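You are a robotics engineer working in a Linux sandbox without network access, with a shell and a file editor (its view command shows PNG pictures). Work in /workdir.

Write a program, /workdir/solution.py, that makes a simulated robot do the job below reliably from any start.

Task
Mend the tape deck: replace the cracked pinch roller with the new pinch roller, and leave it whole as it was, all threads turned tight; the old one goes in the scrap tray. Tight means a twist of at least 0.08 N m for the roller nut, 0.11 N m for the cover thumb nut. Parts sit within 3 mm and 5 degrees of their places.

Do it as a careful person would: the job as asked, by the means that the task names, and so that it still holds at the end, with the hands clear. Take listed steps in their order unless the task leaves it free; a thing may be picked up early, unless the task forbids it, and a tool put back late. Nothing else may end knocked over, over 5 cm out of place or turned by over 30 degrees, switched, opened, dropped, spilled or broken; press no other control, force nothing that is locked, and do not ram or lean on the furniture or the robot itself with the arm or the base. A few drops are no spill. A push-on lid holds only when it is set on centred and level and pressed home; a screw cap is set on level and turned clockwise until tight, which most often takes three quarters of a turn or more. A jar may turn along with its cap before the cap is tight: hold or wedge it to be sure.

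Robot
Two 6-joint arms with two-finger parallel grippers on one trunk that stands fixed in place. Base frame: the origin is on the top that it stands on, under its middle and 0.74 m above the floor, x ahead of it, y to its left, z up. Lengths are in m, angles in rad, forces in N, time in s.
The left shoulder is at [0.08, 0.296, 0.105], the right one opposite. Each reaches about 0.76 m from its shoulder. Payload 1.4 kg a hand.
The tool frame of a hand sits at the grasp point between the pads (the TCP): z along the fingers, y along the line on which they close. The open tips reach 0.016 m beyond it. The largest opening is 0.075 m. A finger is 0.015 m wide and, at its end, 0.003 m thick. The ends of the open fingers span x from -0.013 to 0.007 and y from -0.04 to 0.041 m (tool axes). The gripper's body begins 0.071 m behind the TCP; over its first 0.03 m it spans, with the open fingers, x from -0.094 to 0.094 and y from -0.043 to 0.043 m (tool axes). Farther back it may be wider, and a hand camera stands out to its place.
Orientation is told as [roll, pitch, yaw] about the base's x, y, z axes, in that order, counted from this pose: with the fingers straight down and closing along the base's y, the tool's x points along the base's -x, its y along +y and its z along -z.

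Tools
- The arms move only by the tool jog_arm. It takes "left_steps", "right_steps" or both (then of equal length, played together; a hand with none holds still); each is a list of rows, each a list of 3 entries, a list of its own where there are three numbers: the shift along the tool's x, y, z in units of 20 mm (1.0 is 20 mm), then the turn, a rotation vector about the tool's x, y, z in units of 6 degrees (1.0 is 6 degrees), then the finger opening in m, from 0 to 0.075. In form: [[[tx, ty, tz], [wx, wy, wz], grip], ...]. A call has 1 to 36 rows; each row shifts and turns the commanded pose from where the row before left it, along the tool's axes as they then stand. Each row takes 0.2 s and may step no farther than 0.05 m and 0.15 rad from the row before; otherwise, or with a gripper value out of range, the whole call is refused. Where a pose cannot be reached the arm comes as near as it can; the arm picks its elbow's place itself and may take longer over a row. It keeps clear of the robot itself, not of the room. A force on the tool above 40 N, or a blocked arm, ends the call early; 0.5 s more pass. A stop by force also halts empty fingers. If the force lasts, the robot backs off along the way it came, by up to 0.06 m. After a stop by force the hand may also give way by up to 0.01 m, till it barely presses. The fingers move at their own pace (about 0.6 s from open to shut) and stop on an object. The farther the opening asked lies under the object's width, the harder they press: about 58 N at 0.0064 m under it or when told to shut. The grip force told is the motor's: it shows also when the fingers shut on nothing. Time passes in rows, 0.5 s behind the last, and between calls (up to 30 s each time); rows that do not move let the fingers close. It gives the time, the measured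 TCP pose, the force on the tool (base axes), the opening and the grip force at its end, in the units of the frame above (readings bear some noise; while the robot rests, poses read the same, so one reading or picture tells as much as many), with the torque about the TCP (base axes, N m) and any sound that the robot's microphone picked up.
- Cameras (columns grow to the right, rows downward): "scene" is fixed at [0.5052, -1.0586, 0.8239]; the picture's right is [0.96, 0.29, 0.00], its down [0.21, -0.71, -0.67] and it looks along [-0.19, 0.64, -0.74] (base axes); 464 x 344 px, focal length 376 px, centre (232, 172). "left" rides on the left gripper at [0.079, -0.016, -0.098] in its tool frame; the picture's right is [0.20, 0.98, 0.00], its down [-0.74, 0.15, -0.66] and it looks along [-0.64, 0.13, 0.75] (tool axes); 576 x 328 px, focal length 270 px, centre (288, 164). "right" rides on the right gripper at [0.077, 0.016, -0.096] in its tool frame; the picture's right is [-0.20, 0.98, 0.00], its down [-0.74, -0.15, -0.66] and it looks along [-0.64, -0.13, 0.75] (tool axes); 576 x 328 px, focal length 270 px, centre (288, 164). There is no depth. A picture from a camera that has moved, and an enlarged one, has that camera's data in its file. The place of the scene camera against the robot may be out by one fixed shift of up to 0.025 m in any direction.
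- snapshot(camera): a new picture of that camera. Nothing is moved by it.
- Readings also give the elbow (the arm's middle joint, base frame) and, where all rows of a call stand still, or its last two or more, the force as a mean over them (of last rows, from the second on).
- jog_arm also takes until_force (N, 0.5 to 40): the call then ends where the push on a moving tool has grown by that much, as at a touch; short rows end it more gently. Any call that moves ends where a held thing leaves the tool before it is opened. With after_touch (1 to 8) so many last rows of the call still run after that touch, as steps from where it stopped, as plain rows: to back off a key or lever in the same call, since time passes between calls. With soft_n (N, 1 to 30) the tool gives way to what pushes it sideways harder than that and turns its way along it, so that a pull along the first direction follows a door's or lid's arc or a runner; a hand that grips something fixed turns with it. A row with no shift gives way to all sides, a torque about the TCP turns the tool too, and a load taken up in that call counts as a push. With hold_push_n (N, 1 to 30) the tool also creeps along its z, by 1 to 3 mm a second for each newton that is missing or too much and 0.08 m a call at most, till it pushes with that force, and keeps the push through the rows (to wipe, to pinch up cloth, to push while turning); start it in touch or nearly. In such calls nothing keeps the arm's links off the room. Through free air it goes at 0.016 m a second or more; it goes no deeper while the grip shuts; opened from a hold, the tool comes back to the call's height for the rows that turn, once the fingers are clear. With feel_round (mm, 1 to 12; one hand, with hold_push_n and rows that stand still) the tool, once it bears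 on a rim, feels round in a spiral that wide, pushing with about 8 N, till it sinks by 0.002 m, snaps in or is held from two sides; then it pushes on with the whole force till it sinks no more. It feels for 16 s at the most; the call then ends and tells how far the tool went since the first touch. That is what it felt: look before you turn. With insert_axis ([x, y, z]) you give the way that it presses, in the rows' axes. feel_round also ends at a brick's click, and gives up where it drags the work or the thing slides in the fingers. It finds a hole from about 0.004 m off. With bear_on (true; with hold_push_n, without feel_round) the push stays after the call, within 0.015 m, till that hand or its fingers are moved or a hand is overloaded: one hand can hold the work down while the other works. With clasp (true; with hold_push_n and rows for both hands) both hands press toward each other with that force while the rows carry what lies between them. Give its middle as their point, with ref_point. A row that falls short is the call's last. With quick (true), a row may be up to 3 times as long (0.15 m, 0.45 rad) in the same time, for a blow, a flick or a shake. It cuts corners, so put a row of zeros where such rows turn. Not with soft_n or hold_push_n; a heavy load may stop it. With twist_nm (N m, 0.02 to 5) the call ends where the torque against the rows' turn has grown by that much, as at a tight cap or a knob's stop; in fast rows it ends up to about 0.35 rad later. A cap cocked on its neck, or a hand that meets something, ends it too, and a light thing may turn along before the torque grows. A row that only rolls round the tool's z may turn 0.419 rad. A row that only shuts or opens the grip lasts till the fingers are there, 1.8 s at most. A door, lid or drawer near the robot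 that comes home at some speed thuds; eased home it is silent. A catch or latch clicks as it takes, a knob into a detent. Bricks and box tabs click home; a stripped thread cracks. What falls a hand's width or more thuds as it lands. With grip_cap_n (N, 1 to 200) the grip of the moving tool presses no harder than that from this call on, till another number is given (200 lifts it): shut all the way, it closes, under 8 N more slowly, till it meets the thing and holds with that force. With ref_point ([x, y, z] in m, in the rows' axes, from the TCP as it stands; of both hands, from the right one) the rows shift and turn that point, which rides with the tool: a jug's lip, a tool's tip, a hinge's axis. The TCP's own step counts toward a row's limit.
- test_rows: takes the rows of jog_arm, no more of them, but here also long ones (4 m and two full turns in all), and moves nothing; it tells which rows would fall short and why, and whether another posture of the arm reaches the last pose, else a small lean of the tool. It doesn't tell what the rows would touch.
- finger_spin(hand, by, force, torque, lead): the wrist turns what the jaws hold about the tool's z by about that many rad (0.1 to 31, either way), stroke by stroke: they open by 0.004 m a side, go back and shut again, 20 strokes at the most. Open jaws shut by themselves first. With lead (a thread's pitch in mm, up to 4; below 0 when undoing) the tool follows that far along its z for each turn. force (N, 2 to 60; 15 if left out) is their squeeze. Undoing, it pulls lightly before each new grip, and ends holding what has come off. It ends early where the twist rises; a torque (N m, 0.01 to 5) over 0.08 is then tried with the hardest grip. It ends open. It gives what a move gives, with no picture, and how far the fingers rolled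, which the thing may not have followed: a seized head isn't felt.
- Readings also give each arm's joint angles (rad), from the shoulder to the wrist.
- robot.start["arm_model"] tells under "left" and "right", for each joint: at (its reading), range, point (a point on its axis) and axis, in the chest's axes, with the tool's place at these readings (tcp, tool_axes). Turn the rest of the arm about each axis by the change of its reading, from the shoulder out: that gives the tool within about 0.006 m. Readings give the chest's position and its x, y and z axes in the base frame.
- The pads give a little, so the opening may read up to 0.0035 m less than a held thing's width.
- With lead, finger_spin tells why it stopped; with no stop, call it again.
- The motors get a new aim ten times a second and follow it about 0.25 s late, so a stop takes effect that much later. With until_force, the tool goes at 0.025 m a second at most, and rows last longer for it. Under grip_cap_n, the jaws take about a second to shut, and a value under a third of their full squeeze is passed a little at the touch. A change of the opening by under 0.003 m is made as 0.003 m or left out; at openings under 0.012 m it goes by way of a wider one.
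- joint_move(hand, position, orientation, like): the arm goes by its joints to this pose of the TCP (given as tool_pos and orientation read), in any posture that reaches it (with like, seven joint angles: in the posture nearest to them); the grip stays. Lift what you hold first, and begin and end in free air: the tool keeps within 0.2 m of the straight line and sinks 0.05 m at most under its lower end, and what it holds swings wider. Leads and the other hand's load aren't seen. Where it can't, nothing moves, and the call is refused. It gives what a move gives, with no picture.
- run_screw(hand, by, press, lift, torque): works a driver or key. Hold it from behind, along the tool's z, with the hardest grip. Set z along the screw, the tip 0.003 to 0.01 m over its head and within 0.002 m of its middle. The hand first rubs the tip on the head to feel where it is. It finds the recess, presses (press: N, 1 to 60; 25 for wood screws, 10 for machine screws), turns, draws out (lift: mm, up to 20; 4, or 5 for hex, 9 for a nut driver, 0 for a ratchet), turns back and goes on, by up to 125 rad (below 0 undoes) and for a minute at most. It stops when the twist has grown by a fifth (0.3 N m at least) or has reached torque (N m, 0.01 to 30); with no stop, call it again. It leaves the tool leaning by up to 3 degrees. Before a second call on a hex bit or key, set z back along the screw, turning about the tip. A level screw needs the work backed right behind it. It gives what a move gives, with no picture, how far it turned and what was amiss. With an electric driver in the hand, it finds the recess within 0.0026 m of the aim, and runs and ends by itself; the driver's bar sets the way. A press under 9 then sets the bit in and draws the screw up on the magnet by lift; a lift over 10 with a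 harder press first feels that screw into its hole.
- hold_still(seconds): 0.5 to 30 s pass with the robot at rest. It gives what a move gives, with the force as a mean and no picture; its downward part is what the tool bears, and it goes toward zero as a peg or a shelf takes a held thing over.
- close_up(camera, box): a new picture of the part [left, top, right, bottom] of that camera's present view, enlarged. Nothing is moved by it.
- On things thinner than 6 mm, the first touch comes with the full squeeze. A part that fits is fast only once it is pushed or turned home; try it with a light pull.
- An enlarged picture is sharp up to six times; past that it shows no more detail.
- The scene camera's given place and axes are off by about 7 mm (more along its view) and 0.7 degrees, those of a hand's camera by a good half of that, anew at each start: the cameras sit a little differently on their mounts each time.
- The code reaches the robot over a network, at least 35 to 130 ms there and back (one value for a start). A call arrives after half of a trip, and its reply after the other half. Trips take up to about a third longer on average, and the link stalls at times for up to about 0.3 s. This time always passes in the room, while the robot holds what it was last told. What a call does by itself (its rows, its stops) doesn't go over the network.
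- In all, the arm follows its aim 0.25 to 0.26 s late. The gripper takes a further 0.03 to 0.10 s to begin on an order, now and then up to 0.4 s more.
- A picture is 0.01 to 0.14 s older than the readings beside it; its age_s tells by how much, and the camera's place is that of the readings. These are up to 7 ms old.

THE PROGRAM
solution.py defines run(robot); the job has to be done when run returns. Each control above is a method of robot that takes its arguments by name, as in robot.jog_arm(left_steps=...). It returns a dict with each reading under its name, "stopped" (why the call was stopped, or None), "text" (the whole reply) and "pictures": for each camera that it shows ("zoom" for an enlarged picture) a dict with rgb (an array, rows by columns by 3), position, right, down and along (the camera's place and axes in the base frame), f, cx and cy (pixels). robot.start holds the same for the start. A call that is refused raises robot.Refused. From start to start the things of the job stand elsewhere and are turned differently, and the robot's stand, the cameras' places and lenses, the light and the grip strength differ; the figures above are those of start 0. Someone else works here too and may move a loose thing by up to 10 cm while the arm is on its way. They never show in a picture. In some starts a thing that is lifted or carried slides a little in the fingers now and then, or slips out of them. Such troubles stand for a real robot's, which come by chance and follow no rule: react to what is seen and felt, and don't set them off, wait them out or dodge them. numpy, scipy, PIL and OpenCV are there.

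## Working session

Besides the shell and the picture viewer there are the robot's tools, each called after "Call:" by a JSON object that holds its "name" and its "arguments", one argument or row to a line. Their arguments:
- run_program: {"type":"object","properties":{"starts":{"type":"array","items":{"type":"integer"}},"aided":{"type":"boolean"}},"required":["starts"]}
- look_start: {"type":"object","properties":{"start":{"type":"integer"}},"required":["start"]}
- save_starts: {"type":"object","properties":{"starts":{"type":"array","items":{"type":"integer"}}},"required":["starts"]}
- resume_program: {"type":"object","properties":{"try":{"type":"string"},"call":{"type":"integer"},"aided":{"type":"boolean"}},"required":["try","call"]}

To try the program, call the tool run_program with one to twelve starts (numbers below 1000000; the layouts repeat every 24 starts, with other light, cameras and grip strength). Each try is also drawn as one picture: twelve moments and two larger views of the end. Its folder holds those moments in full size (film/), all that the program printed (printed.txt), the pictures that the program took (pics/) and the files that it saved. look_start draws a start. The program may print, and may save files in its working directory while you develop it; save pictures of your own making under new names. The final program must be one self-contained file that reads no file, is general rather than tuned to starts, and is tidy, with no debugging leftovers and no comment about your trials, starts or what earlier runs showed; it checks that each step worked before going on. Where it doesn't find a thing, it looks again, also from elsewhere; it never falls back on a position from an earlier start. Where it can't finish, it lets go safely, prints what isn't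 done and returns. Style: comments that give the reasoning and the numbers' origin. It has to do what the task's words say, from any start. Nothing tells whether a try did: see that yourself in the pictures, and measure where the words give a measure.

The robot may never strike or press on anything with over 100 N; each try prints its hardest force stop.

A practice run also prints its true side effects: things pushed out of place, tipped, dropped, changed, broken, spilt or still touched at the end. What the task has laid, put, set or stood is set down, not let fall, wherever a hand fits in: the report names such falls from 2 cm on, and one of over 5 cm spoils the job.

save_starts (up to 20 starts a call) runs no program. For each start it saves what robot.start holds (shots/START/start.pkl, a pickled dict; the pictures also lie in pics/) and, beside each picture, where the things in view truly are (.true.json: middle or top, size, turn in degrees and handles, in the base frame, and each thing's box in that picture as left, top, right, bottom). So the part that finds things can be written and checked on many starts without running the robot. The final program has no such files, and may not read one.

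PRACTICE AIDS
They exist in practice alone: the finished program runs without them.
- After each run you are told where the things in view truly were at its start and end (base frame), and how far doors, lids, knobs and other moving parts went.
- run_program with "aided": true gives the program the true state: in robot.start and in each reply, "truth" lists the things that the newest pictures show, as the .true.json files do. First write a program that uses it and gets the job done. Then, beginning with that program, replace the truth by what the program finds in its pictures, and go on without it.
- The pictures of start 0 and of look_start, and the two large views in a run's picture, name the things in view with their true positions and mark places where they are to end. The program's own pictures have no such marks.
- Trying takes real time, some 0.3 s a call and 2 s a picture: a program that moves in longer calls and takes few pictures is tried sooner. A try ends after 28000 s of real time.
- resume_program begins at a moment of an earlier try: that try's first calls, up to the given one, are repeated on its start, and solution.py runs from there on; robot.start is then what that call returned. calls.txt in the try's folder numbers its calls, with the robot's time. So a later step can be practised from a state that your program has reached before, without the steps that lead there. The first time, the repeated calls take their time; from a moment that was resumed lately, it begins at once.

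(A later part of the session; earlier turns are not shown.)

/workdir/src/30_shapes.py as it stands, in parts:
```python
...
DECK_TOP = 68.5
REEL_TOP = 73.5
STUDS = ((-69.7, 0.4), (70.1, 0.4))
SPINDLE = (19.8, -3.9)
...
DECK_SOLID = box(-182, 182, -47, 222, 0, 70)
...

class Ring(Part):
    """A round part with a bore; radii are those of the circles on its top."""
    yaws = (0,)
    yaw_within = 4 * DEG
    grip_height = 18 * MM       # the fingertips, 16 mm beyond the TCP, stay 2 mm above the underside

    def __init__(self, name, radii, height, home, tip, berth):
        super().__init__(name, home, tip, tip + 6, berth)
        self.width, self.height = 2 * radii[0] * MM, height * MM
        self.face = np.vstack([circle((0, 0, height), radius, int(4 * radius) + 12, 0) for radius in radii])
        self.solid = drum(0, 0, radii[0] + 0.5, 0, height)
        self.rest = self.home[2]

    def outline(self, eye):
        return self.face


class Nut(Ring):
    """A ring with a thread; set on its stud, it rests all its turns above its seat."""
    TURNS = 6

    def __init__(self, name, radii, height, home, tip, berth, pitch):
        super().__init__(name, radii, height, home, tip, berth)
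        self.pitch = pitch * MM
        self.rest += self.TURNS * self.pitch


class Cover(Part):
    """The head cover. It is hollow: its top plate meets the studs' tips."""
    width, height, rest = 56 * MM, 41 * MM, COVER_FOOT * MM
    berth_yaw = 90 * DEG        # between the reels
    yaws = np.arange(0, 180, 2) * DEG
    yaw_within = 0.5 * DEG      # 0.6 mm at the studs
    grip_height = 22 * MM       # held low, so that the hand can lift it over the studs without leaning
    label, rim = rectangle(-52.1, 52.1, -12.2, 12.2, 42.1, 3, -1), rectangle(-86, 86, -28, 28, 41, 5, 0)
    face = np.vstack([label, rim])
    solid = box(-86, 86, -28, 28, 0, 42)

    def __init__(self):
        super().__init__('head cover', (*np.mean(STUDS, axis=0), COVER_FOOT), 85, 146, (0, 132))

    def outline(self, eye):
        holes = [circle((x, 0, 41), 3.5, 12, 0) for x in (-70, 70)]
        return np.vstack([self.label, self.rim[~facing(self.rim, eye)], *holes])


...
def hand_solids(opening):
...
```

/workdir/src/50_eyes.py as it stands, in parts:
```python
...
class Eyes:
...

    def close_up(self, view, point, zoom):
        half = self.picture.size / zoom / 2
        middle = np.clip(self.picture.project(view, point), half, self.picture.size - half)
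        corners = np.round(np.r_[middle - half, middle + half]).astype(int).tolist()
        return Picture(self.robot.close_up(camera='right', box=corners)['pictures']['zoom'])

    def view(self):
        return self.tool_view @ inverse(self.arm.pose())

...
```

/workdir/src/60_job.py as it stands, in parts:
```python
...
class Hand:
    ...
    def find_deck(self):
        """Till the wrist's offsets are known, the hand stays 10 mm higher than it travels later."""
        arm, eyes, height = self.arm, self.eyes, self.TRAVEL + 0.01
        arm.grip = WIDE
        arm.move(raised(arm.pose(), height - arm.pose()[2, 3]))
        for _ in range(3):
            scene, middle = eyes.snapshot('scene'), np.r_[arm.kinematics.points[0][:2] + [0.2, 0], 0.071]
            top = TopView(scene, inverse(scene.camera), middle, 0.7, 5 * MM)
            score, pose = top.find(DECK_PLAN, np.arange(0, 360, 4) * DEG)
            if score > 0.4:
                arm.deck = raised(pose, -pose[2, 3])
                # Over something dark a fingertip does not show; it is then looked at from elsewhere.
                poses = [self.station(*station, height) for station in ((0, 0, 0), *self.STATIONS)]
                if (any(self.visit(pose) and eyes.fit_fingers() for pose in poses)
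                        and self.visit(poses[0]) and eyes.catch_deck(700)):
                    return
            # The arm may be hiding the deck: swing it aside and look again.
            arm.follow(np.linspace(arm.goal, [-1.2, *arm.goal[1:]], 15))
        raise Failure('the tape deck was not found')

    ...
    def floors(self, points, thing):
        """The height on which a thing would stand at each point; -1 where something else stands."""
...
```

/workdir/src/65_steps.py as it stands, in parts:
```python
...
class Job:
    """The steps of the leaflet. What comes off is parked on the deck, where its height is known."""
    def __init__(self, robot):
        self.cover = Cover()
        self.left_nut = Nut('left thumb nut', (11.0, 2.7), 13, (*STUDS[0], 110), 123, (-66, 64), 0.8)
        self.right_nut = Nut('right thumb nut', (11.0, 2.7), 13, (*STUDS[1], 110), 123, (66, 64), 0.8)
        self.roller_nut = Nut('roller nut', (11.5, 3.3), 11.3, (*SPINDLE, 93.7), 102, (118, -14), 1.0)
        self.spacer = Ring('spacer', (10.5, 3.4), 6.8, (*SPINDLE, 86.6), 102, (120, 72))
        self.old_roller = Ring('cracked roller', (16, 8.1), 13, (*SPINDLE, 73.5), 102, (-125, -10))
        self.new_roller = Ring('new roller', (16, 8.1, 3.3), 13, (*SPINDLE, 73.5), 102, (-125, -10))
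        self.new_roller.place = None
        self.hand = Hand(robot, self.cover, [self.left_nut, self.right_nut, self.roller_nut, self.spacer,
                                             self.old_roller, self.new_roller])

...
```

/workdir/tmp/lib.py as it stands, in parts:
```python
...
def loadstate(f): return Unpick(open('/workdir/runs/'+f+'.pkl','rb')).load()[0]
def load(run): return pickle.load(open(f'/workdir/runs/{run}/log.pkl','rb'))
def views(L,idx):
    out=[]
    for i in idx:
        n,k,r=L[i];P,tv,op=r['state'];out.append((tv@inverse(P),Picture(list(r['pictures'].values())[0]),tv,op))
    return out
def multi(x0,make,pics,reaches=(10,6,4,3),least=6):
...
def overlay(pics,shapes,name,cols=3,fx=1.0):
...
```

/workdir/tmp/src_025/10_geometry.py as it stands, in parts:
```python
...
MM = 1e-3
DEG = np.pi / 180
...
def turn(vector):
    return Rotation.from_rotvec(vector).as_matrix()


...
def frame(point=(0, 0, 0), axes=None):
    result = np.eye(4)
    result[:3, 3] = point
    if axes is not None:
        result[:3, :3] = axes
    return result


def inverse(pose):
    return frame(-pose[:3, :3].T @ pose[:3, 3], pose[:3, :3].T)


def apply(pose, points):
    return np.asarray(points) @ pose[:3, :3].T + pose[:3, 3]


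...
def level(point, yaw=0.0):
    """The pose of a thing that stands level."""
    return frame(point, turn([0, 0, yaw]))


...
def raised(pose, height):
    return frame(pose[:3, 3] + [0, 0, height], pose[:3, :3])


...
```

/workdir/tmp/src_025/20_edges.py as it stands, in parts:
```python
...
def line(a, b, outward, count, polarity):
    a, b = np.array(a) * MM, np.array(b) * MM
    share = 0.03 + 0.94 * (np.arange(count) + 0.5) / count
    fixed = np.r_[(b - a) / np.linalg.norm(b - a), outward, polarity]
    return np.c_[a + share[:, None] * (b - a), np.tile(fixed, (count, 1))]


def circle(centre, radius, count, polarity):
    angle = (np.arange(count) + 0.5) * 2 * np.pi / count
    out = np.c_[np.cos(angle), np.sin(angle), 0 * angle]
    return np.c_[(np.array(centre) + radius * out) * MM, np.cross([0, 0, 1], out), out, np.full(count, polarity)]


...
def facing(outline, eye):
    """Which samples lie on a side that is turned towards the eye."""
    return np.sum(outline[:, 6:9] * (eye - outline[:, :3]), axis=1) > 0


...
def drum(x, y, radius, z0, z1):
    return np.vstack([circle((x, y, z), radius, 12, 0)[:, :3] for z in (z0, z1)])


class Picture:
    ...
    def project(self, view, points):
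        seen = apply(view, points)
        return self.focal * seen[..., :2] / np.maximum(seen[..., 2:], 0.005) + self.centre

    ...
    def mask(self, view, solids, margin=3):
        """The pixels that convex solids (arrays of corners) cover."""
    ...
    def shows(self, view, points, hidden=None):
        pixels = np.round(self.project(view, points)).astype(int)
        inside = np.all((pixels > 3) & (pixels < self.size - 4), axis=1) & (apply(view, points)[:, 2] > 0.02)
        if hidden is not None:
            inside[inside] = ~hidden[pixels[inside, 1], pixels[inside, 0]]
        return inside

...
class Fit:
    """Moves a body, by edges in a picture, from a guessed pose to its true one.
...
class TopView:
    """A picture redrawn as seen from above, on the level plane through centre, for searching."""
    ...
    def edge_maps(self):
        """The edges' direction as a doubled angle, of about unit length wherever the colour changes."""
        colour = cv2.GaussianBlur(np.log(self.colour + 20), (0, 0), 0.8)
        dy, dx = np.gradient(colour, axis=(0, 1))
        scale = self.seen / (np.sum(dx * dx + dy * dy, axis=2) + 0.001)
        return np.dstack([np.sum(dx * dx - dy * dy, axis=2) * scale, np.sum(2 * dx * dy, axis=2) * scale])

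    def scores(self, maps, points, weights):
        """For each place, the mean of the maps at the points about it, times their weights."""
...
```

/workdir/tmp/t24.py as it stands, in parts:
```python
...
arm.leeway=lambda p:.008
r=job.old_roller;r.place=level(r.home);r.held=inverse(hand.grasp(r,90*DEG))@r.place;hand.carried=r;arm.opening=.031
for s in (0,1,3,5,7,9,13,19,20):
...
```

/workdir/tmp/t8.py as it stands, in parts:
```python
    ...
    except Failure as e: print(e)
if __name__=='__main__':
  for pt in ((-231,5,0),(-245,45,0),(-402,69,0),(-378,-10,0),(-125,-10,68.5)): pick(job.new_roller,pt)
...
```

View /workdir/tmp/a.png

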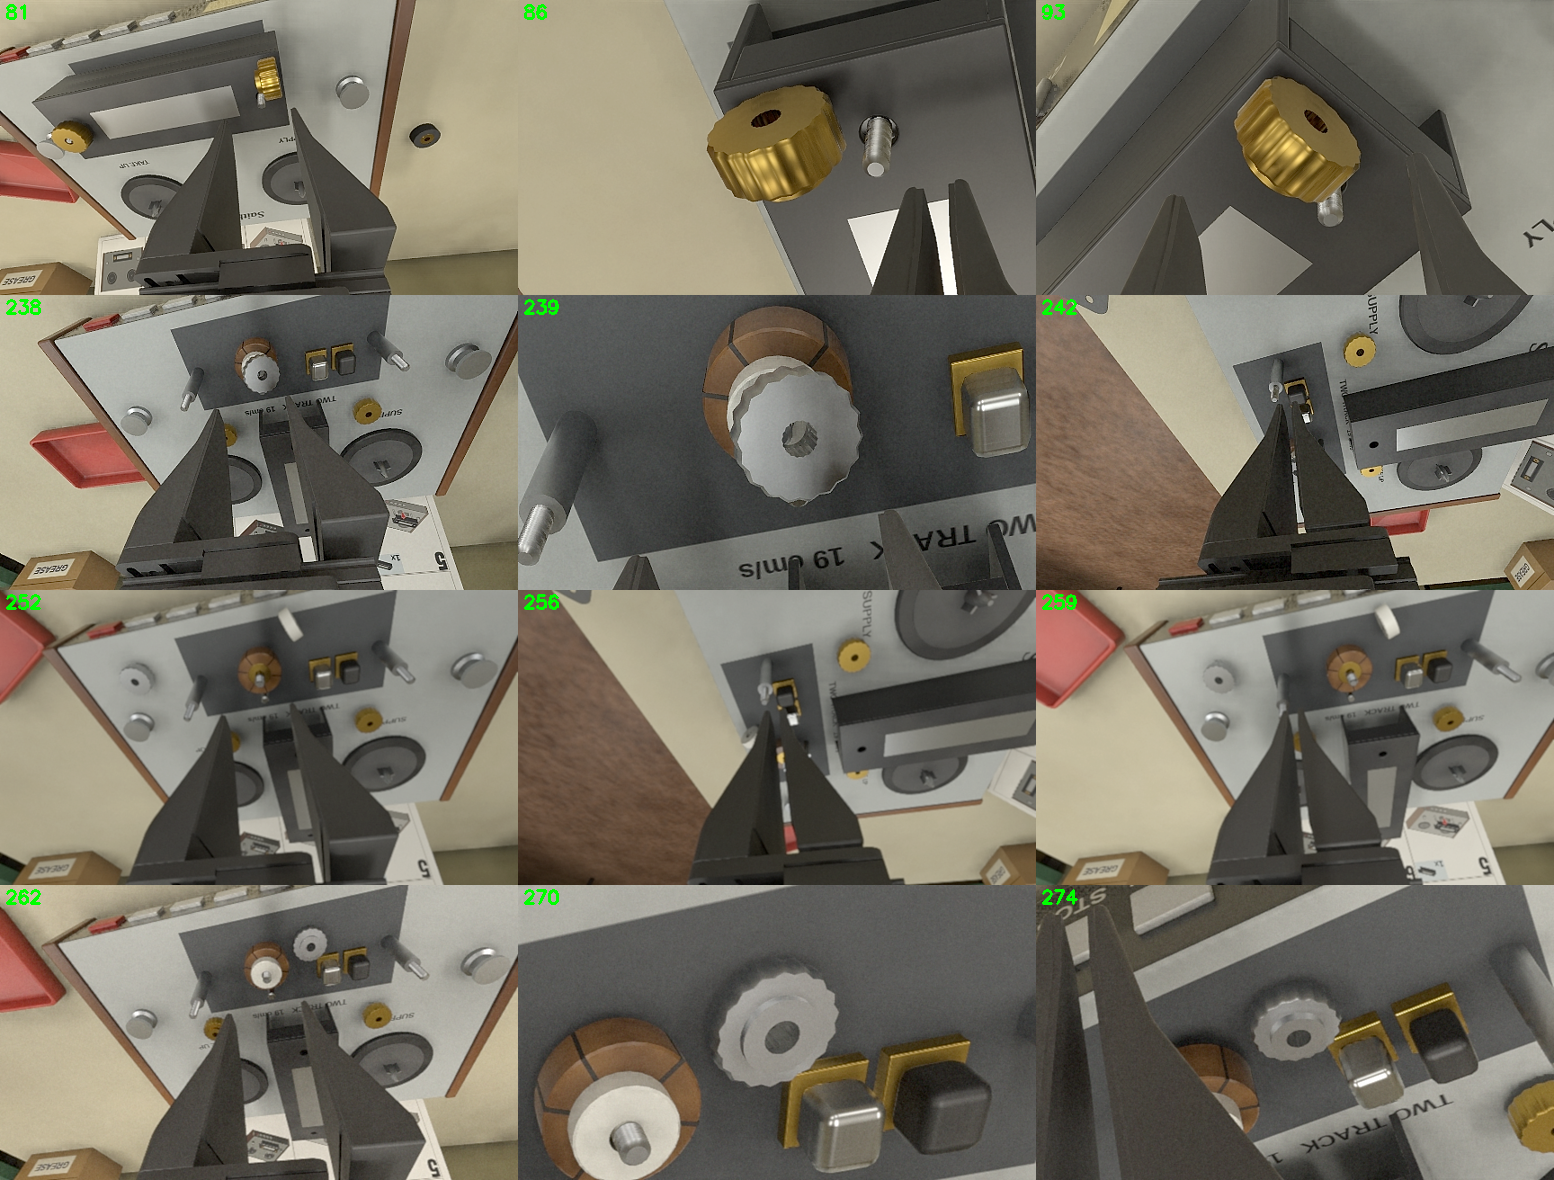

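```bash
cd /workdir; cp -r src tmp/src_027; cat > tmp/t30.py <<'E'
exec(open('/workdir/tmp/lib.py').read())
L=load('027_start72')
for idx,x0,H in (([735,746,751,755,759,763,770,776],[-60,64,11,9.5,6.3,13,2.7],13),([251,255,259,269,275,281],[54,-9,11.5,8.3,7.5,11.3,3.3],11.3)):
    pics=views(L,idx)
    make=lambda x,e:np.vstack([circle((x[0],x[1],68.5+x[3]),x[2],40,0),circle((x[0],x[1],68.5+x[5]),x[4],30,0),circle((x[0],x[1],68.5+x[5]),x[6],20,0)])
    x,m,n=multi(x0,make,pics,reaches=(14,10,6,4,3));print(x,m,n)
    overlay(pics[:6],[make(x,0)],f'tmp/a{int(H)}.png',3,.9)
cv2.imwrite('tmp/a.png',np.vstack([cv2.imread(f'tmp/a{i}.png') for i in (13,11)]))
E
python3 tmp/t30.py
```

```text
[-59.11  65.04  10.93  10.1    7.11  13.11   2.84] 0.64 550
[55.53 -8.53 11.46  8.1   7.44 11.1   3.33] 0.48 448
```

View /workdir/tmp/a.png

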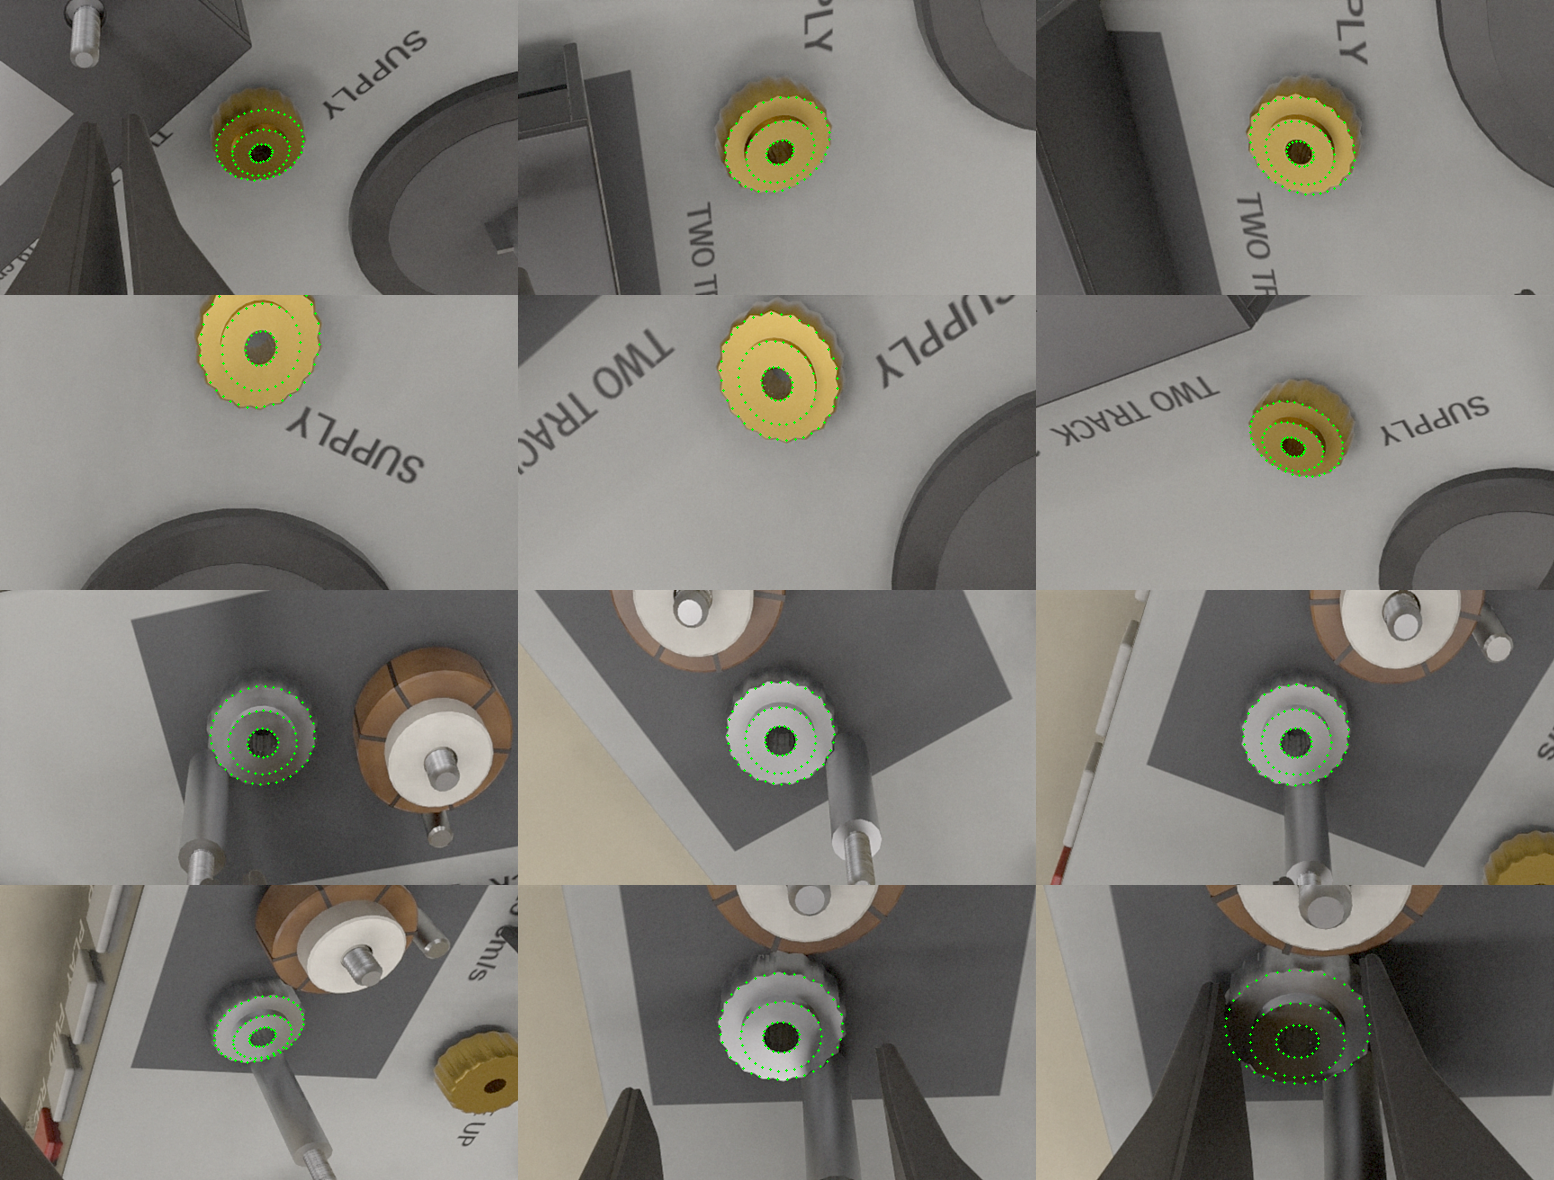

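```bash
cd /workdir; python3 - <<'E'
import re
p='src/30_shapes.py';s=open(p).read()
old=s[s.index('class Ring(Part):'):s.index('class Cover(Part):')]
new='''class Ring(Part):
    """A round part with a bore; radii are those of the circles on its top."""
    yaws = (0,)
    yaw_within = 4 * DEG
    grip_height = 18 * MM       # the fingertips, 16 mm beyond the TCP, stay 2 mm above the underside
    BOSS = 0                    # the height of a boss under it, 4 mm narrower all round

    def __init__(self, name, radii, height, home, tip, berth):
        super().__init__(name, home, tip, tip + 6, berth)
        self.width, self.height = 2 * radii[0] * MM, height * MM
        self.middle = np.array([0, 0, height + self.BOSS]) / 2 * MM
        self.solid = drum(0, 0, radii[0] + 0.5, 0, height)
        self.rest = self.home[2]

        def circles(radii, z):
            return np.vstack([circle((0, 0, z), radius, int(4 * radius) + 12, 0) for radius in radii])

        self.face = circles(radii, height)
        self.rims = circles(radii[:1], height), circles(radii[:1], self.BOSS)
        self.underside = np.vstack([self.rims[1], circles([radii[0] - 4] * (self.BOSS > 0) + [*radii[1:]], 0)])

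    def outline(self, eye):
        return self.face

    def whole_outline(self, eye):
        """From any side: the face that shows, the near half of the other rim, and the two flanks."""
        top, bottom = (rim[facing(rim, eye)] for rim in self.rims)
        parts = [self.face if eye[2] > self.height + 0.15 * np.linalg.norm(eye) else top,
                 self.underside if eye[2] < -0.15 * np.linalg.norm(eye) else bottom]
        aside = np.hypot(*eye[:2])
        for side in (-1, 1) if aside > self.width else ():
            angle = np.arctan2(eye[1], eye[0]) + side * np.arccos(self.width / 2 / aside)
            out = np.array([np.cos(angle), np.sin(angle), 0])
            ends = (out * self.width / 2 / MM + [0, 0, z] for z in (self.BOSS, self.height / MM))
            parts.append(line(*ends, out, int(self.height / MM * 0.8), 0))
        return np.vstack(parts)

    def lying(self):
        """Its poses at rest on a floor: upright, on edge, and upside down if that differs."""
        ways = [(0, 0), *((90, yaw) for yaw in range(0, 360 if self.BOSS else 180, 15)), *[(180, 0)] * (self.BOSS > 0)]
        for tilt, yaw in ways:
            pose = level((0, 0, 0), yaw * DEG) @ frame(axes=turn([0, tilt * DEG, 0])) @ frame(-self.middle)
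            yield raised(pose, 0.5 * MM * (tilt == 90) * -1 - apply(pose, self.solid)[:, 2].min())


class Nut(Ring):
    """A ring with a thread; set on its stud, it rests all its turns above its seat."""
    TURNS, BOSS = 6, 3

    def __init__(self, name, radii, height, home, tip, berth, pitch):
        super().__init__(name, radii, height, home, tip, berth)
        self.pitch = pitch * MM
        self.rest += self.TURNS * self.pitch


'''
open(p,'w').write(s.replace(old,new))
E
cat > tmp/t31.py <<'E'
exec(open('/workdir/tmp/lib.py').read())
def fresh_things(job):
    J=Job.__new__(Job)
    for a,cls,args in (('left_nut',Nut,('left thumb nut', (11.0, 2.7), 13, (*STUDS[0], 110), 123, (-66, 64), 0.8)),('right_nut',Nut,('right thumb nut', (11.0, 2.7), 13, (*STUDS[1], 110), 123, (66, 64), 0.8)),
      ('roller_nut',Nut,('roller nut', (11.5, 3.3), 11.3, (*SPINDLE, 93.7), 102, (118, -14), 1.0)),('spacer',Ring,('spacer', (10.5, 3.4), 6.8, (*SPINDLE, 86.6), 102, (120, 72))),
      ('old_roller',Ring,('cracked roller', (16, 8.1), 13, (*SPINDLE, 73.5), 102, (-125, -10))),('new_roller',Ring,('new roller', (16, 8.1, 3.3), 13, (*SPINDLE, 73.5), 102, (-125, -10)))):
        t=getattr(job,a);pl,h=t.place,t.held;t.__dict__.update(cls(*args).__dict__);t.place,t.held=pl,h
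def rummage(ring,picture,view,hidden,point,reach,allowed,cell=1*MM):
    eye=inverse(view)[:3,3];centre=point+[0,0,ring.width/3]
    top=TopView(picture,view,centre,reach+0.03,cell,hidden)
    free=(np.abs(top.points-centre).max(2)<=reach)&top.seen&allowed(top.points)
    if not free.any(): return []
    maps=top.edge_maps();out=[]
    for way in ring.lying():
        pose=frame(point)@way
        s=ring.whole_outline(apply(inverse(pose),eye))
        a,b=(apply(pose,s[:,:3]+k*s[:,3:6])-eye for k in (0,1e-4))
        a,b=(eye-centre+r*(centre[2]-eye[2])/r[:,2:] for r in (a,b))
        x,y,_=((b-a)/np.linalg.norm(b-a,axis=1,keepdims=True)).T
        sc=np.where(free,top.scores(maps,a,np.c_[y*y-x*x,-2*x*y]),-1)
        out.append((sc.max(),frame(top.points.reshape(-1,3)[sc.argmax()]-centre)@pose))
    return out
CASES=[(75,1,'left_nut',[81,85,92,96],(-78,-16)),(76,4,'roller_nut',[238,242,245,248,251,254],(16,-5)),(80,5,'spacer',[252,256,259,262,265,268],(-3,-30)),(87,4,'roller_nut',[262,266,269,273],(-13,-14)),(72,11,'left_nut',[734,738,745,750],(-59,65))]
if __name__=='__main__':
  for st,step,key,idx,where in CASES:
    job=loadstate(f'027_start{st}/s{step}');fresh_things(job);ring=getattr(job,key);H=job.hand;L=load(f'027_start{st}')
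    for i in idx:
        while L[i][0]!='snapshot': i+=1
        (view,p,tv,op),=views(L,[i]);view=tv@inverse(L[i+1][2]['state'][0]) if L[i+1][0]=='close_up' else view
        t0=time.time();hidden=p.mask(tv,hand_solids(op));finds=[]
        P=inverse(view)@tv;mid=P[:2,3]-0.04*P[:2,0]
        for h in (0,DECK_TOP*MM,REEL_TOP*MM,job.cover.place[2,3]+job.cover.height,.077,.085,.093,.101):
            al=(lambda pts:H.floors(pts,ring)==h) if h not in(.077,.085,.093,.101) else (lambda pts:(np.abs(pts[...,0])<.08)&(np.abs(pts[...,1])<.037)&(H.floors(pts,ring)<h))
            hid=hidden|p.mask(view,[DECK_SOLID]) if h==0 else hidden
            for dx,dy in product(np.arange(-.21,.22,.03),repeat=2):
                pt=np.r_[mid+[dx,dy],h]
                near=pt+np.stack(np.meshgrid([-.012,0,.012],[-.012,0,.012],[0]),-1)[:,:,0]
                if np.hypot(dx,dy)<.22 and (al(near).ravel()&p.shows(view,near.reshape(-1,3),hid)).any():
                    f=rummage(ring,p,view,hid,pt,.015,al)
                    if f: finds.append(max(f,key=lambda f:f[0]))
        finds.sort(key=lambda f:-f[0])
        print(st,i,'%.1fs %d'%(time.time()-t0,len(finds)),' | '.join('%s%.2f %s t%.0f'%('*' if np.linalg.norm(apply(q,ring.middle)[:2]/MM-where)<10 else '',s,(apply(q,ring.middle)/MM).round().astype(int),np.arccos(q[2,2])/DEG) for s,q in finds[:5]))
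E
python3 tmp/t31.py
```

```text
75 81 12.3s 213 0.71 [ 79   5 109] t0 | 0.56 [-260  165    8] t0 | 0.50 [-67 -37 112] t90 | *0.50 [-80 -16 121] t90 | 0.49 [-67 -36  88] t90
75 85 8.1s 155 *0.61 [-78 -17 121] t90 | 0.57 [-18  44  79] t90 | 0.56 [-70  31  79] t90 | 0.55 [-68 107  84] t90 | 0.53 [16 44 79] t90
75 92 9.7s 176 *0.66 [-76 -16 118] t0 | 0.60 [-172  188   79] t90 | 0.54 [ 21 -35 104] t90 | 0.53 [ 14 -37 112] t90 | 0.53 [ 31 -33  96] t90
75 96 9.1s 171 0.73 [ 79   5 109] t0 | 0.60 [-259  158    5] t180 | *0.53 [-78 -15 115] t180 | 0.47 [104 -18  79] t90 | 0.45 [ 75   5 101] t0
76 238 9.4s 182 *0.80 [ 15  -7 108] t0 | *0.75 [ 16  -4 100] t0 | *0.61 [17  0 92] t0 | 0.60 [-54  36 108] t0 | 0.58 [-52  36 108] t0
76 242 10.1s 173 0.69 [31 43 80] t90 | 0.56 [-29  42  80] t90 | 0.55 [-14  42  80] t90 | 0.50 [-64 115  85] t90 | 0.50 [-68 110  85] t90
76 245 9.9s 181 *0.79 [ 15  -5 100] t0 | 0.78 [-47  35 105] t180 | *0.75 [ 16  -9 108] t0 | *0.71 [ 16  -5 100] t0 | *0.67 [14 -1 92] t0
76 248 11.6s 170 0.65 [-64  22 105] t180 | 0.64 [-65  32  97] t180 | 0.63 [-64  31 100] t0 | 0.55 [-60 -21 112] t90 | 0.53 [-31  63  80] t90
76 251 8.9s 162 *0.89 [ 17  -3 100] t0 | *0.87 [ 15  -5 108] t0 | *0.78 [17 -2 92] t0 | *0.77 [18 -2 92] t0 | *0.71 [17 -3 92] t0
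76 254 10.3s 178 *0.74 [ 13  -7 108] t0 | *0.69 [ 21  -6 100] t0 | 0.67 [83  2 80] t90 | 0.67 [72  1 88] t90 | 0.62 [-47 -41  80] t90
80 252 6.3s 193 0.68 [-53  37 104] t0 | *0.67 [ -8 -32  79] t90 | *0.66 [ -8 -34  87] t90 | *0.62 [ -8 -36  95] t90 | 0.61 [-114  112   84] t90
80 256 5.6s 186 0.68 [ 1 43 79] t90 | 0.64 [-37  43  79] t90 | 0.64 [20 44 79] t90 | 0.55 [-75   2  95] t90 | 0.54 [-49  43  79] t90
80 259 5.7s 193 0.78 [-46  37 104] t0 | 0.68 [-42  32 104] t0 | *0.67 [ -6 -34  79] t90 | *0.63 [ -4 -36  87] t90 | 0.63 [-45  35 103] t90
80 262 5.6s 187 0.75 [-63  37  96] t0 | 0.68 [-62  25 104] t0 | 0.64 [-63  37  95] t90 | 0.62 [-62  27 103] t90 | *0.60 [ -8 -32  79] t90
80 265 5.2s 180 0.64 [ 39 -39  79] t90 | 0.63 [108 108  84] t90 | 0.63 [ 49 -39  79] t90 | 0.57 [ 13 -11 104] t0 | 0.55 [23  3 80] t0
80 268 6.3s 213 0.76 [86  5 79] t90 | 0.75 [74  2 87] t90 | *0.73 [ -8 -30  79] t90 | 0.70 [ 44 -40  79] t90 | 0.70 [-52 -40  79] t90
87 262 10.6s 191 *0.94 [-13 -12  76] t0 | *0.85 [-12 -16  84] t0 | 0.79 [21  1 81] t180 | *0.78 [-11 -20  92] t0 | 0.78 [ 20  -9 100] t0
87 266 10.2s 186 0.53 [24 42 80] t90 | 0.53 [-19  45  80] t90 | 0.49 [-66  29 112] t90 | 0.49 [-69 108  85] t90 | 0.49 [-63 115  85] t90
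87 269 10.6s 196 *0.85 [-13 -12  76] t0 | 0.83 [19 -1 84] t0 | *0.82 [-10 -16  84] t0 | 0.77 [20 -3 89] t180 | *0.74 [ -7 -19  89] t180
87 273 10.5s 185 *0.77 [-13 -11  73] t180 | *0.74 [-14 -19  81] t180 | 0.73 [-16 -29  89] t180 | 0.67 [-17 -37  97] t180 | 0.66 [-63  30  97] t180
72 734 11.8s 211 *0.83 [-60  63  77] t0 | *0.70 [-61  62  77] t0 | 0.58 [-172  190   79] t90 | 0.56 [-50 -41  79] t90 | 0.54 [ 39 -33  88] t90
72 738 10.4s 190 0.57 [ 44  34 106] t180 | 0.54 [ 37  27 115] t180 | 0.50 [-77   4 121] t90 | 0.46 [-55 -36 112] t90 | 0.45 [-37 -31  96] t90
72 745 8.3s 143 *0.87 [-60  65  77] t0 | 0.59 [-40  31  79] t90 | 0.59 [ 9 31 79] t90 | 0.57 [14 31 79] t90 | 0.53 [-69 106  84] t90
72 750 8.2s 147 *0.88 [-61  65  77] t0 | *0.61 [-65  67  77] t0 | 0.54 [108  22  79] t90 | 0.47 [116  19  79] t90 | 0.46 [56 43 79] t90
```

```bash
cd /workdir; cat > tmp/t32.py <<'E'
import sys;sys.argv=sys.argv[:1]
__name__='x';exec(open('/workdir/tmp/t31.py').read())
CASES=[(75,1,'left_nut',[82,86,93,97,101,108],(-78,-16),[110]),(76,4,'roller_nut',[239],(16,-5),[93,101]),(87,4,'roller_nut',[263,270,274],(-13,-14),[68.5]),(72,11,'left_nut',[85,722,729,735,746,755,776],(-59,65),[68.5]),
 (72,11,'left_nut',[21],(-69.7,0),[110]),(72,11,'roller_nut',[251,255,259,275,281],(55,-9),[68.5]),(72,11,'roller_nut',[573,578,584],(50,32),[68.5]),(72,11,'roller_nut',[594,604,610],(118,-15),[68.5]),(80,5,'spacer',[253],(20,-4),[86.6]),(72,11,'left_nut',[739],(38,27),[110]),(80,5,'spacer',[272],(184,31),[0])]
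pics=[];shapes=[]
for st,step,key,idx,where,hs in CASES:
    job=loadstate(f'027_start{st}/s{step}');fresh_things(job);ring=getattr(job,key);H=job.hand;L=load(f'027_start{st}')
    for i in idx:
        while L[i][0]!='close_up': i+=1
        (view,p,tv,op),=views(L,[i]);hidden=p.mask(tv,hand_solids(op));t0=time.time()
        finds=sum((rummage(ring,p,view,hidden,np.r_[where,h]*MM,.008,lambda pts:True,.6*MM) for h in hs),[])
        finds.sort(key=lambda f:-f[0]);fits=[]
        flat=[f for f in finds if abs(f[1][2,2])>.5];edge=[f for f in finds if abs(f[1][2,2])<.5]
        for s,g in flat+edge[:3]:
            def outline(v):
                sm=ring.whole_outline(inverse(v)[:3,3]);return sm[p.shows(v,sm[:,:3],hidden)]
            pixel=np.linalg.norm(apply(view@g,(0,0,0)))/p.focal
            f=Fit(p,view,g,outline,[3*MM,3*MM,3*MM,10*DEG,10*DEG,10*DEG],np.maximum(np.array([3,2,1.2,.8,.8])*MM/pixel,2),least_contrast=5);fits.append((s,g,f))
        fits.sort(key=lambda f:-f[2].share)
        print(st,key,i,'%.1fs'%(time.time()-t0),' | '.join('s%.2f t%.0f>%.0f %.2f/%d %s'%(s,np.arccos(g[2,2])/DEG,np.arccos(f.pose[2,2])/DEG,f.share,f.count,(apply(f.pose,ring.middle)/MM).round().astype(int)) for s,g,f in fits[:4]))
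        if fits:
            f=fits[0][2];sm=ring.whole_outline(inverse(view@f.pose)[:3,3])
            im=(255*(p.rgb[...,::-1]/255)**.6).astype(np.uint8).copy()
            for u in p.project(view@f.pose,sm[:,:3]):cv2.circle(im,tuple(np.round(u).astype(int).tolist()),2,(0,255,0),-1)
            c=np.clip(p.project(view@f.pose,ring.middle).astype(int),110,p.size-110);pics.append(im[c[1]-110:c[1]+110,c[0]-110:c[0]+110])
while len(pics)%7:pics.append(0*pics[0])
cv2.imwrite('tmp/a.png',np.vstack([np.hstack(pics[i:i+7]) for i in range(0,len(pics),7)]))
E
python3 tmp/t32.py
```

```text
75 left_nut 82 0.1s s0.43 t90>89 0.57/42 [-80 -10 122] | s0.43 t90>89 0.55/41 [-78  -9 120] | s0.29 t180>175 0.47/61 [-80 -15 114] | s0.29 t0>8 0.43/41 [-80 -15 118]
75 left_nut 86 0.1s s0.46 t90>90 0.87/109 [-79 -16 122] | s0.73 t90>90 0.85/105 [-79 -16 123] | s0.51 t90>89 0.62/102 [-79 -16 123] | s0.46 t180>171 0.51/84 [-77 -18 119]
75 left_nut 93 0.1s s0.51 t90>90 0.84/104 [-78 -16 121] | s0.71 t90>90 0.81/101 [-79 -16 122] | s0.55 t90>90 0.59/97 [-79 -16 122] | s0.47 t180>175 0.50/81 [-75 -15 114]
75 left_nut 97 0.1s s0.46 t90>88 0.59/44 [-78  -9 120] | s0.46 t90>91 0.53/39 [-78  -9 120] | s0.28 t0>7 0.46/45 [-80 -14 118] | s0.36 t90>90 0.41/68 [-75 -11 119]
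75 left_nut 101 0.1s s0.46 t90>90 0.93/115 [-79 -16 122] | s0.74 t90>91 0.87/108 [-79 -16 123] | s0.52 t90>90 0.65/106 [-79 -16 122] | s0.51 t0>4 0.49/61 [-76 -19 117]
75 left_nut 108 0.1s s0.70 t90>90 0.84/105 [-79 -16 122] | s0.48 t90>90 0.82/102 [-79 -16 122] | s0.54 t90>90 0.57/93 [-79 -16 122] | s0.46 t180>174 0.48/79 [-75 -14 114]
76 roller_nut 239 0.2s s0.60 t0>13 0.78/97 [ 16  -5 104] | s0.73 t0>12 0.77/97 [ 16  -7 108] | s0.43 t90>85 0.59/44 [ 21  -9 113] | s0.41 t180>165 0.58/97 [ 16  -6 106]
87 roller_nut 263 0.1s s0.44 t180>178 0.92/90 [-13 -11  72] | s0.44 t0>10 0.70/50 [-13 -12  74] | s0.21 t90>83 0.57/33 [-12 -14  79] | s0.23 t90>72 0.51/35 [-13 -14  79]
87 roller_nut 270 0.1s s0.66 t180>180 0.76/130 [-13 -11  72] | s0.73 t0>1 0.59/75 [-12 -12  75] | s0.45 t90>89 0.43/74 [-12 -13  80] | s0.46 t90>88 0.42/54 [-12 -14  80]
87 roller_nut 274 0.1s s0.67 t180>180 0.67/115 [-13 -11  73] | s0.50 t90>89 0.53/68 [-14 -19  80] | s0.64 t0>2 0.52/67 [-14 -15  76] | s0.47 t90>89 0.52/66 [-14 -20  80]
72 left_nut 85 0.1s s0.76 t180>179 0.76/125 [-58  67  74] | s0.72 t0>2 0.70/88 [-58  67  75] | s0.53 t90>83 0.58/72 [-60  63  80] | s0.55 t90>93 0.52/86 [-61  62  81]
72 left_nut 722 0.1s s0.78 t180>179 0.73/120 [-58  67  74] | s0.78 t0>2 0.65/80 [-58  66  76] | s0.53 t90>97 0.56/92 [-59  62  81] | s0.55 t90>95 0.50/62 [-59  66  80]
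72 left_nut 729 0.1s s0.54 t180>179 0.81/104 [-58  67  74] | s0.32 t0>1 0.73/63 [-58  67  75] | s0.33 t90>83 0.59/52 [-59  64  78] | s0.33 t90>95 0.58/72 [-59  62  80]
72 left_nut 735 0.1s s0.76 t180>179 0.70/116 [-59  65  74] | s0.72 t0>2 0.58/73 [-60  64  76] | s0.55 t90>81 0.55/69 [-62  60  81] | s0.57 t90>94 0.52/85 [-63  59  82]
72 left_nut 746 0.1s s0.75 t180>180 0.79/130 [-59  65  74] | s0.82 t0>1 0.71/88 [-60  65  75] | s0.52 t90>95 0.54/67 [-60  65  78] | s0.49 t90>94 0.52/65 [-60  65  79]
72 left_nut 755 0.1s s0.53 t180>179 0.86/105 [-59  65  74] | s0.61 t0>7 0.78/69 [-59  64  75] | s0.33 t90>88 0.40/25 [-60  65  78] | s0.32 t90>89 0.39/48 [-61  67  77]
72 left_nut 776 0.1s s0.52 t180>180 0.82/101 [-60  65  74] | s0.32 t0>1 0.68/56 [-60  64  75] | s0.33 t90>92 0.58/68 [-62  60  80] | s0.32 t90>93 0.57/66 [-62  60  80]
72 left_nut 21 0.1s s0.77 t0>4 0.67/83 [-70   0 119] | s0.53 t180>175 0.43/70 [-67   1 114] | s0.45 t90>80 0.38/47 [-71   0 122] | s0.48 t90>82 0.37/46 [-72   0 122]
72 roller_nut 251 0.1s s0.62 t180>177 0.73/123 [56 -8 72] | s0.68 t0>5 0.58/74 [56 -9 75] | s0.40 t90>75 0.52/67 [ 55 -10  80] | s0.40 t90>81 0.45/33 [64 -2 80]
72 roller_nut 255 0.1s s0.74 t180>179 0.78/132 [56 -9 72] | s0.83 t0>19 0.62/63 [56 -9 76] | s0.45 t90>75 0.59/75 [54 -8 80] | s0.42 t90>74 0.52/66 [54 -8 80]
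72 roller_nut 259 0.1s s0.73 t180>179 0.79/134 [56 -9 72] | s0.77 t0>15 0.62/77 [56 -8 76] | s0.41 t90>103 0.53/91 [54 -9 78] | s0.47 t90>76 0.48/62 [54 -9 79]
72 roller_nut 275 0.1s s0.69 t180>180 0.83/141 [56 -9 71] | s0.73 t0>1 0.65/82 [54 -9 75] | s0.47 t90>85 0.47/60 [54 -8 79] | s0.46 t90>84 0.47/60 [54 -8 78]
72 roller_nut 281 0.1s s0.35 t180>179 0.54/74 [56 -8 72] | s0.28 t90>88 0.44/31 [ 50 -10  82] | s0.28 t0>11 0.43/38 [54 -9 78] | s0.28 t90>92 0.42/30 [ 50 -10  82]
72 roller_nut 573 0.1s s0.61 t0>0 0.83/78 [51 32 75] | s0.41 t90>97 0.73/61 [55 32 79] | s0.42 t90>96 0.73/60 [55 32 79] | s0.35 t180>180 0.52/63 [52 32 74]
72 roller_nut 578 0.1s s0.79 t0>5 0.82/103 [51 32 75] | s0.62 t180>164 0.57/81 [52 33 71] | s0.37 t90>88 0.39/67 [48 31 79] | s0.37 t90>86 0.32/41 [47 31 80]
72 roller_nut 584 0.1s s0.58 t0>6 0.86/80 [50 32 75] | s0.47 t180>164 0.56/72 [52 33 72] | s0.36 t90>99 0.38/38 [47 28 78] | s0.32 t90>89 0.36/51 [48 29 78]
72 roller_nut 594 0.1s s0.77 t0>2 0.87/110 [118 -15  76] | s0.55 t180>162 0.51/73 [120 -17  71] | s0.40 t90>82 0.38/65 [115 -12  80] | s0.39 t90>92 0.38/48 [114 -11  79]
72 roller_nut 604 0.1s s0.65 t0>3 0.83/105 [118 -15  76] | s0.45 t180>174 0.53/89 [119 -14  74] | s0.40 t90>83 0.44/74 [113 -16  81] | s0.39 t90>93 0.42/54 [112 -16  79]
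72 roller_nut 610 0.1s s0.44 t0>1 0.76/66 [118 -15  75] | s0.30 t180>179 0.44/58 [119 -15  75] | s0.27 t90>84 0.39/32 [115 -16  79] | s0.28 t90>90 0.35/45 [115 -17  79]
80 spacer 253 0.1s s0.37 t90>88 0.39/24 [ 18 -12  97] | s0.39 t90>98 0.38/44 [21 -6 95] | s0.38 t90>98 0.35/40 [19  1 95] | s0.36 t0>16 0.33/37 [ 23 -10  90]
72 left_nut 739 0.1s s0.36 t90>88 0.47/58 [ 37  32 122] | s0.31 t0>11 0.38/47 [ 40  27 117] | s0.38 t90>83 0.34/42 [ 45  32 121] | s0.42 t180>171 0.31/51 [ 39  26 116]
80 spacer 272 0.1s s0.23 t90>75 0.55/63 [182  32  12] | s0.26 t0>4 0.38/44 [188  34   3] | s0.23 t90>88 0.32/37 [190  33  11] | s0.25 t90>91 0.31/36 [190  34  11]
```

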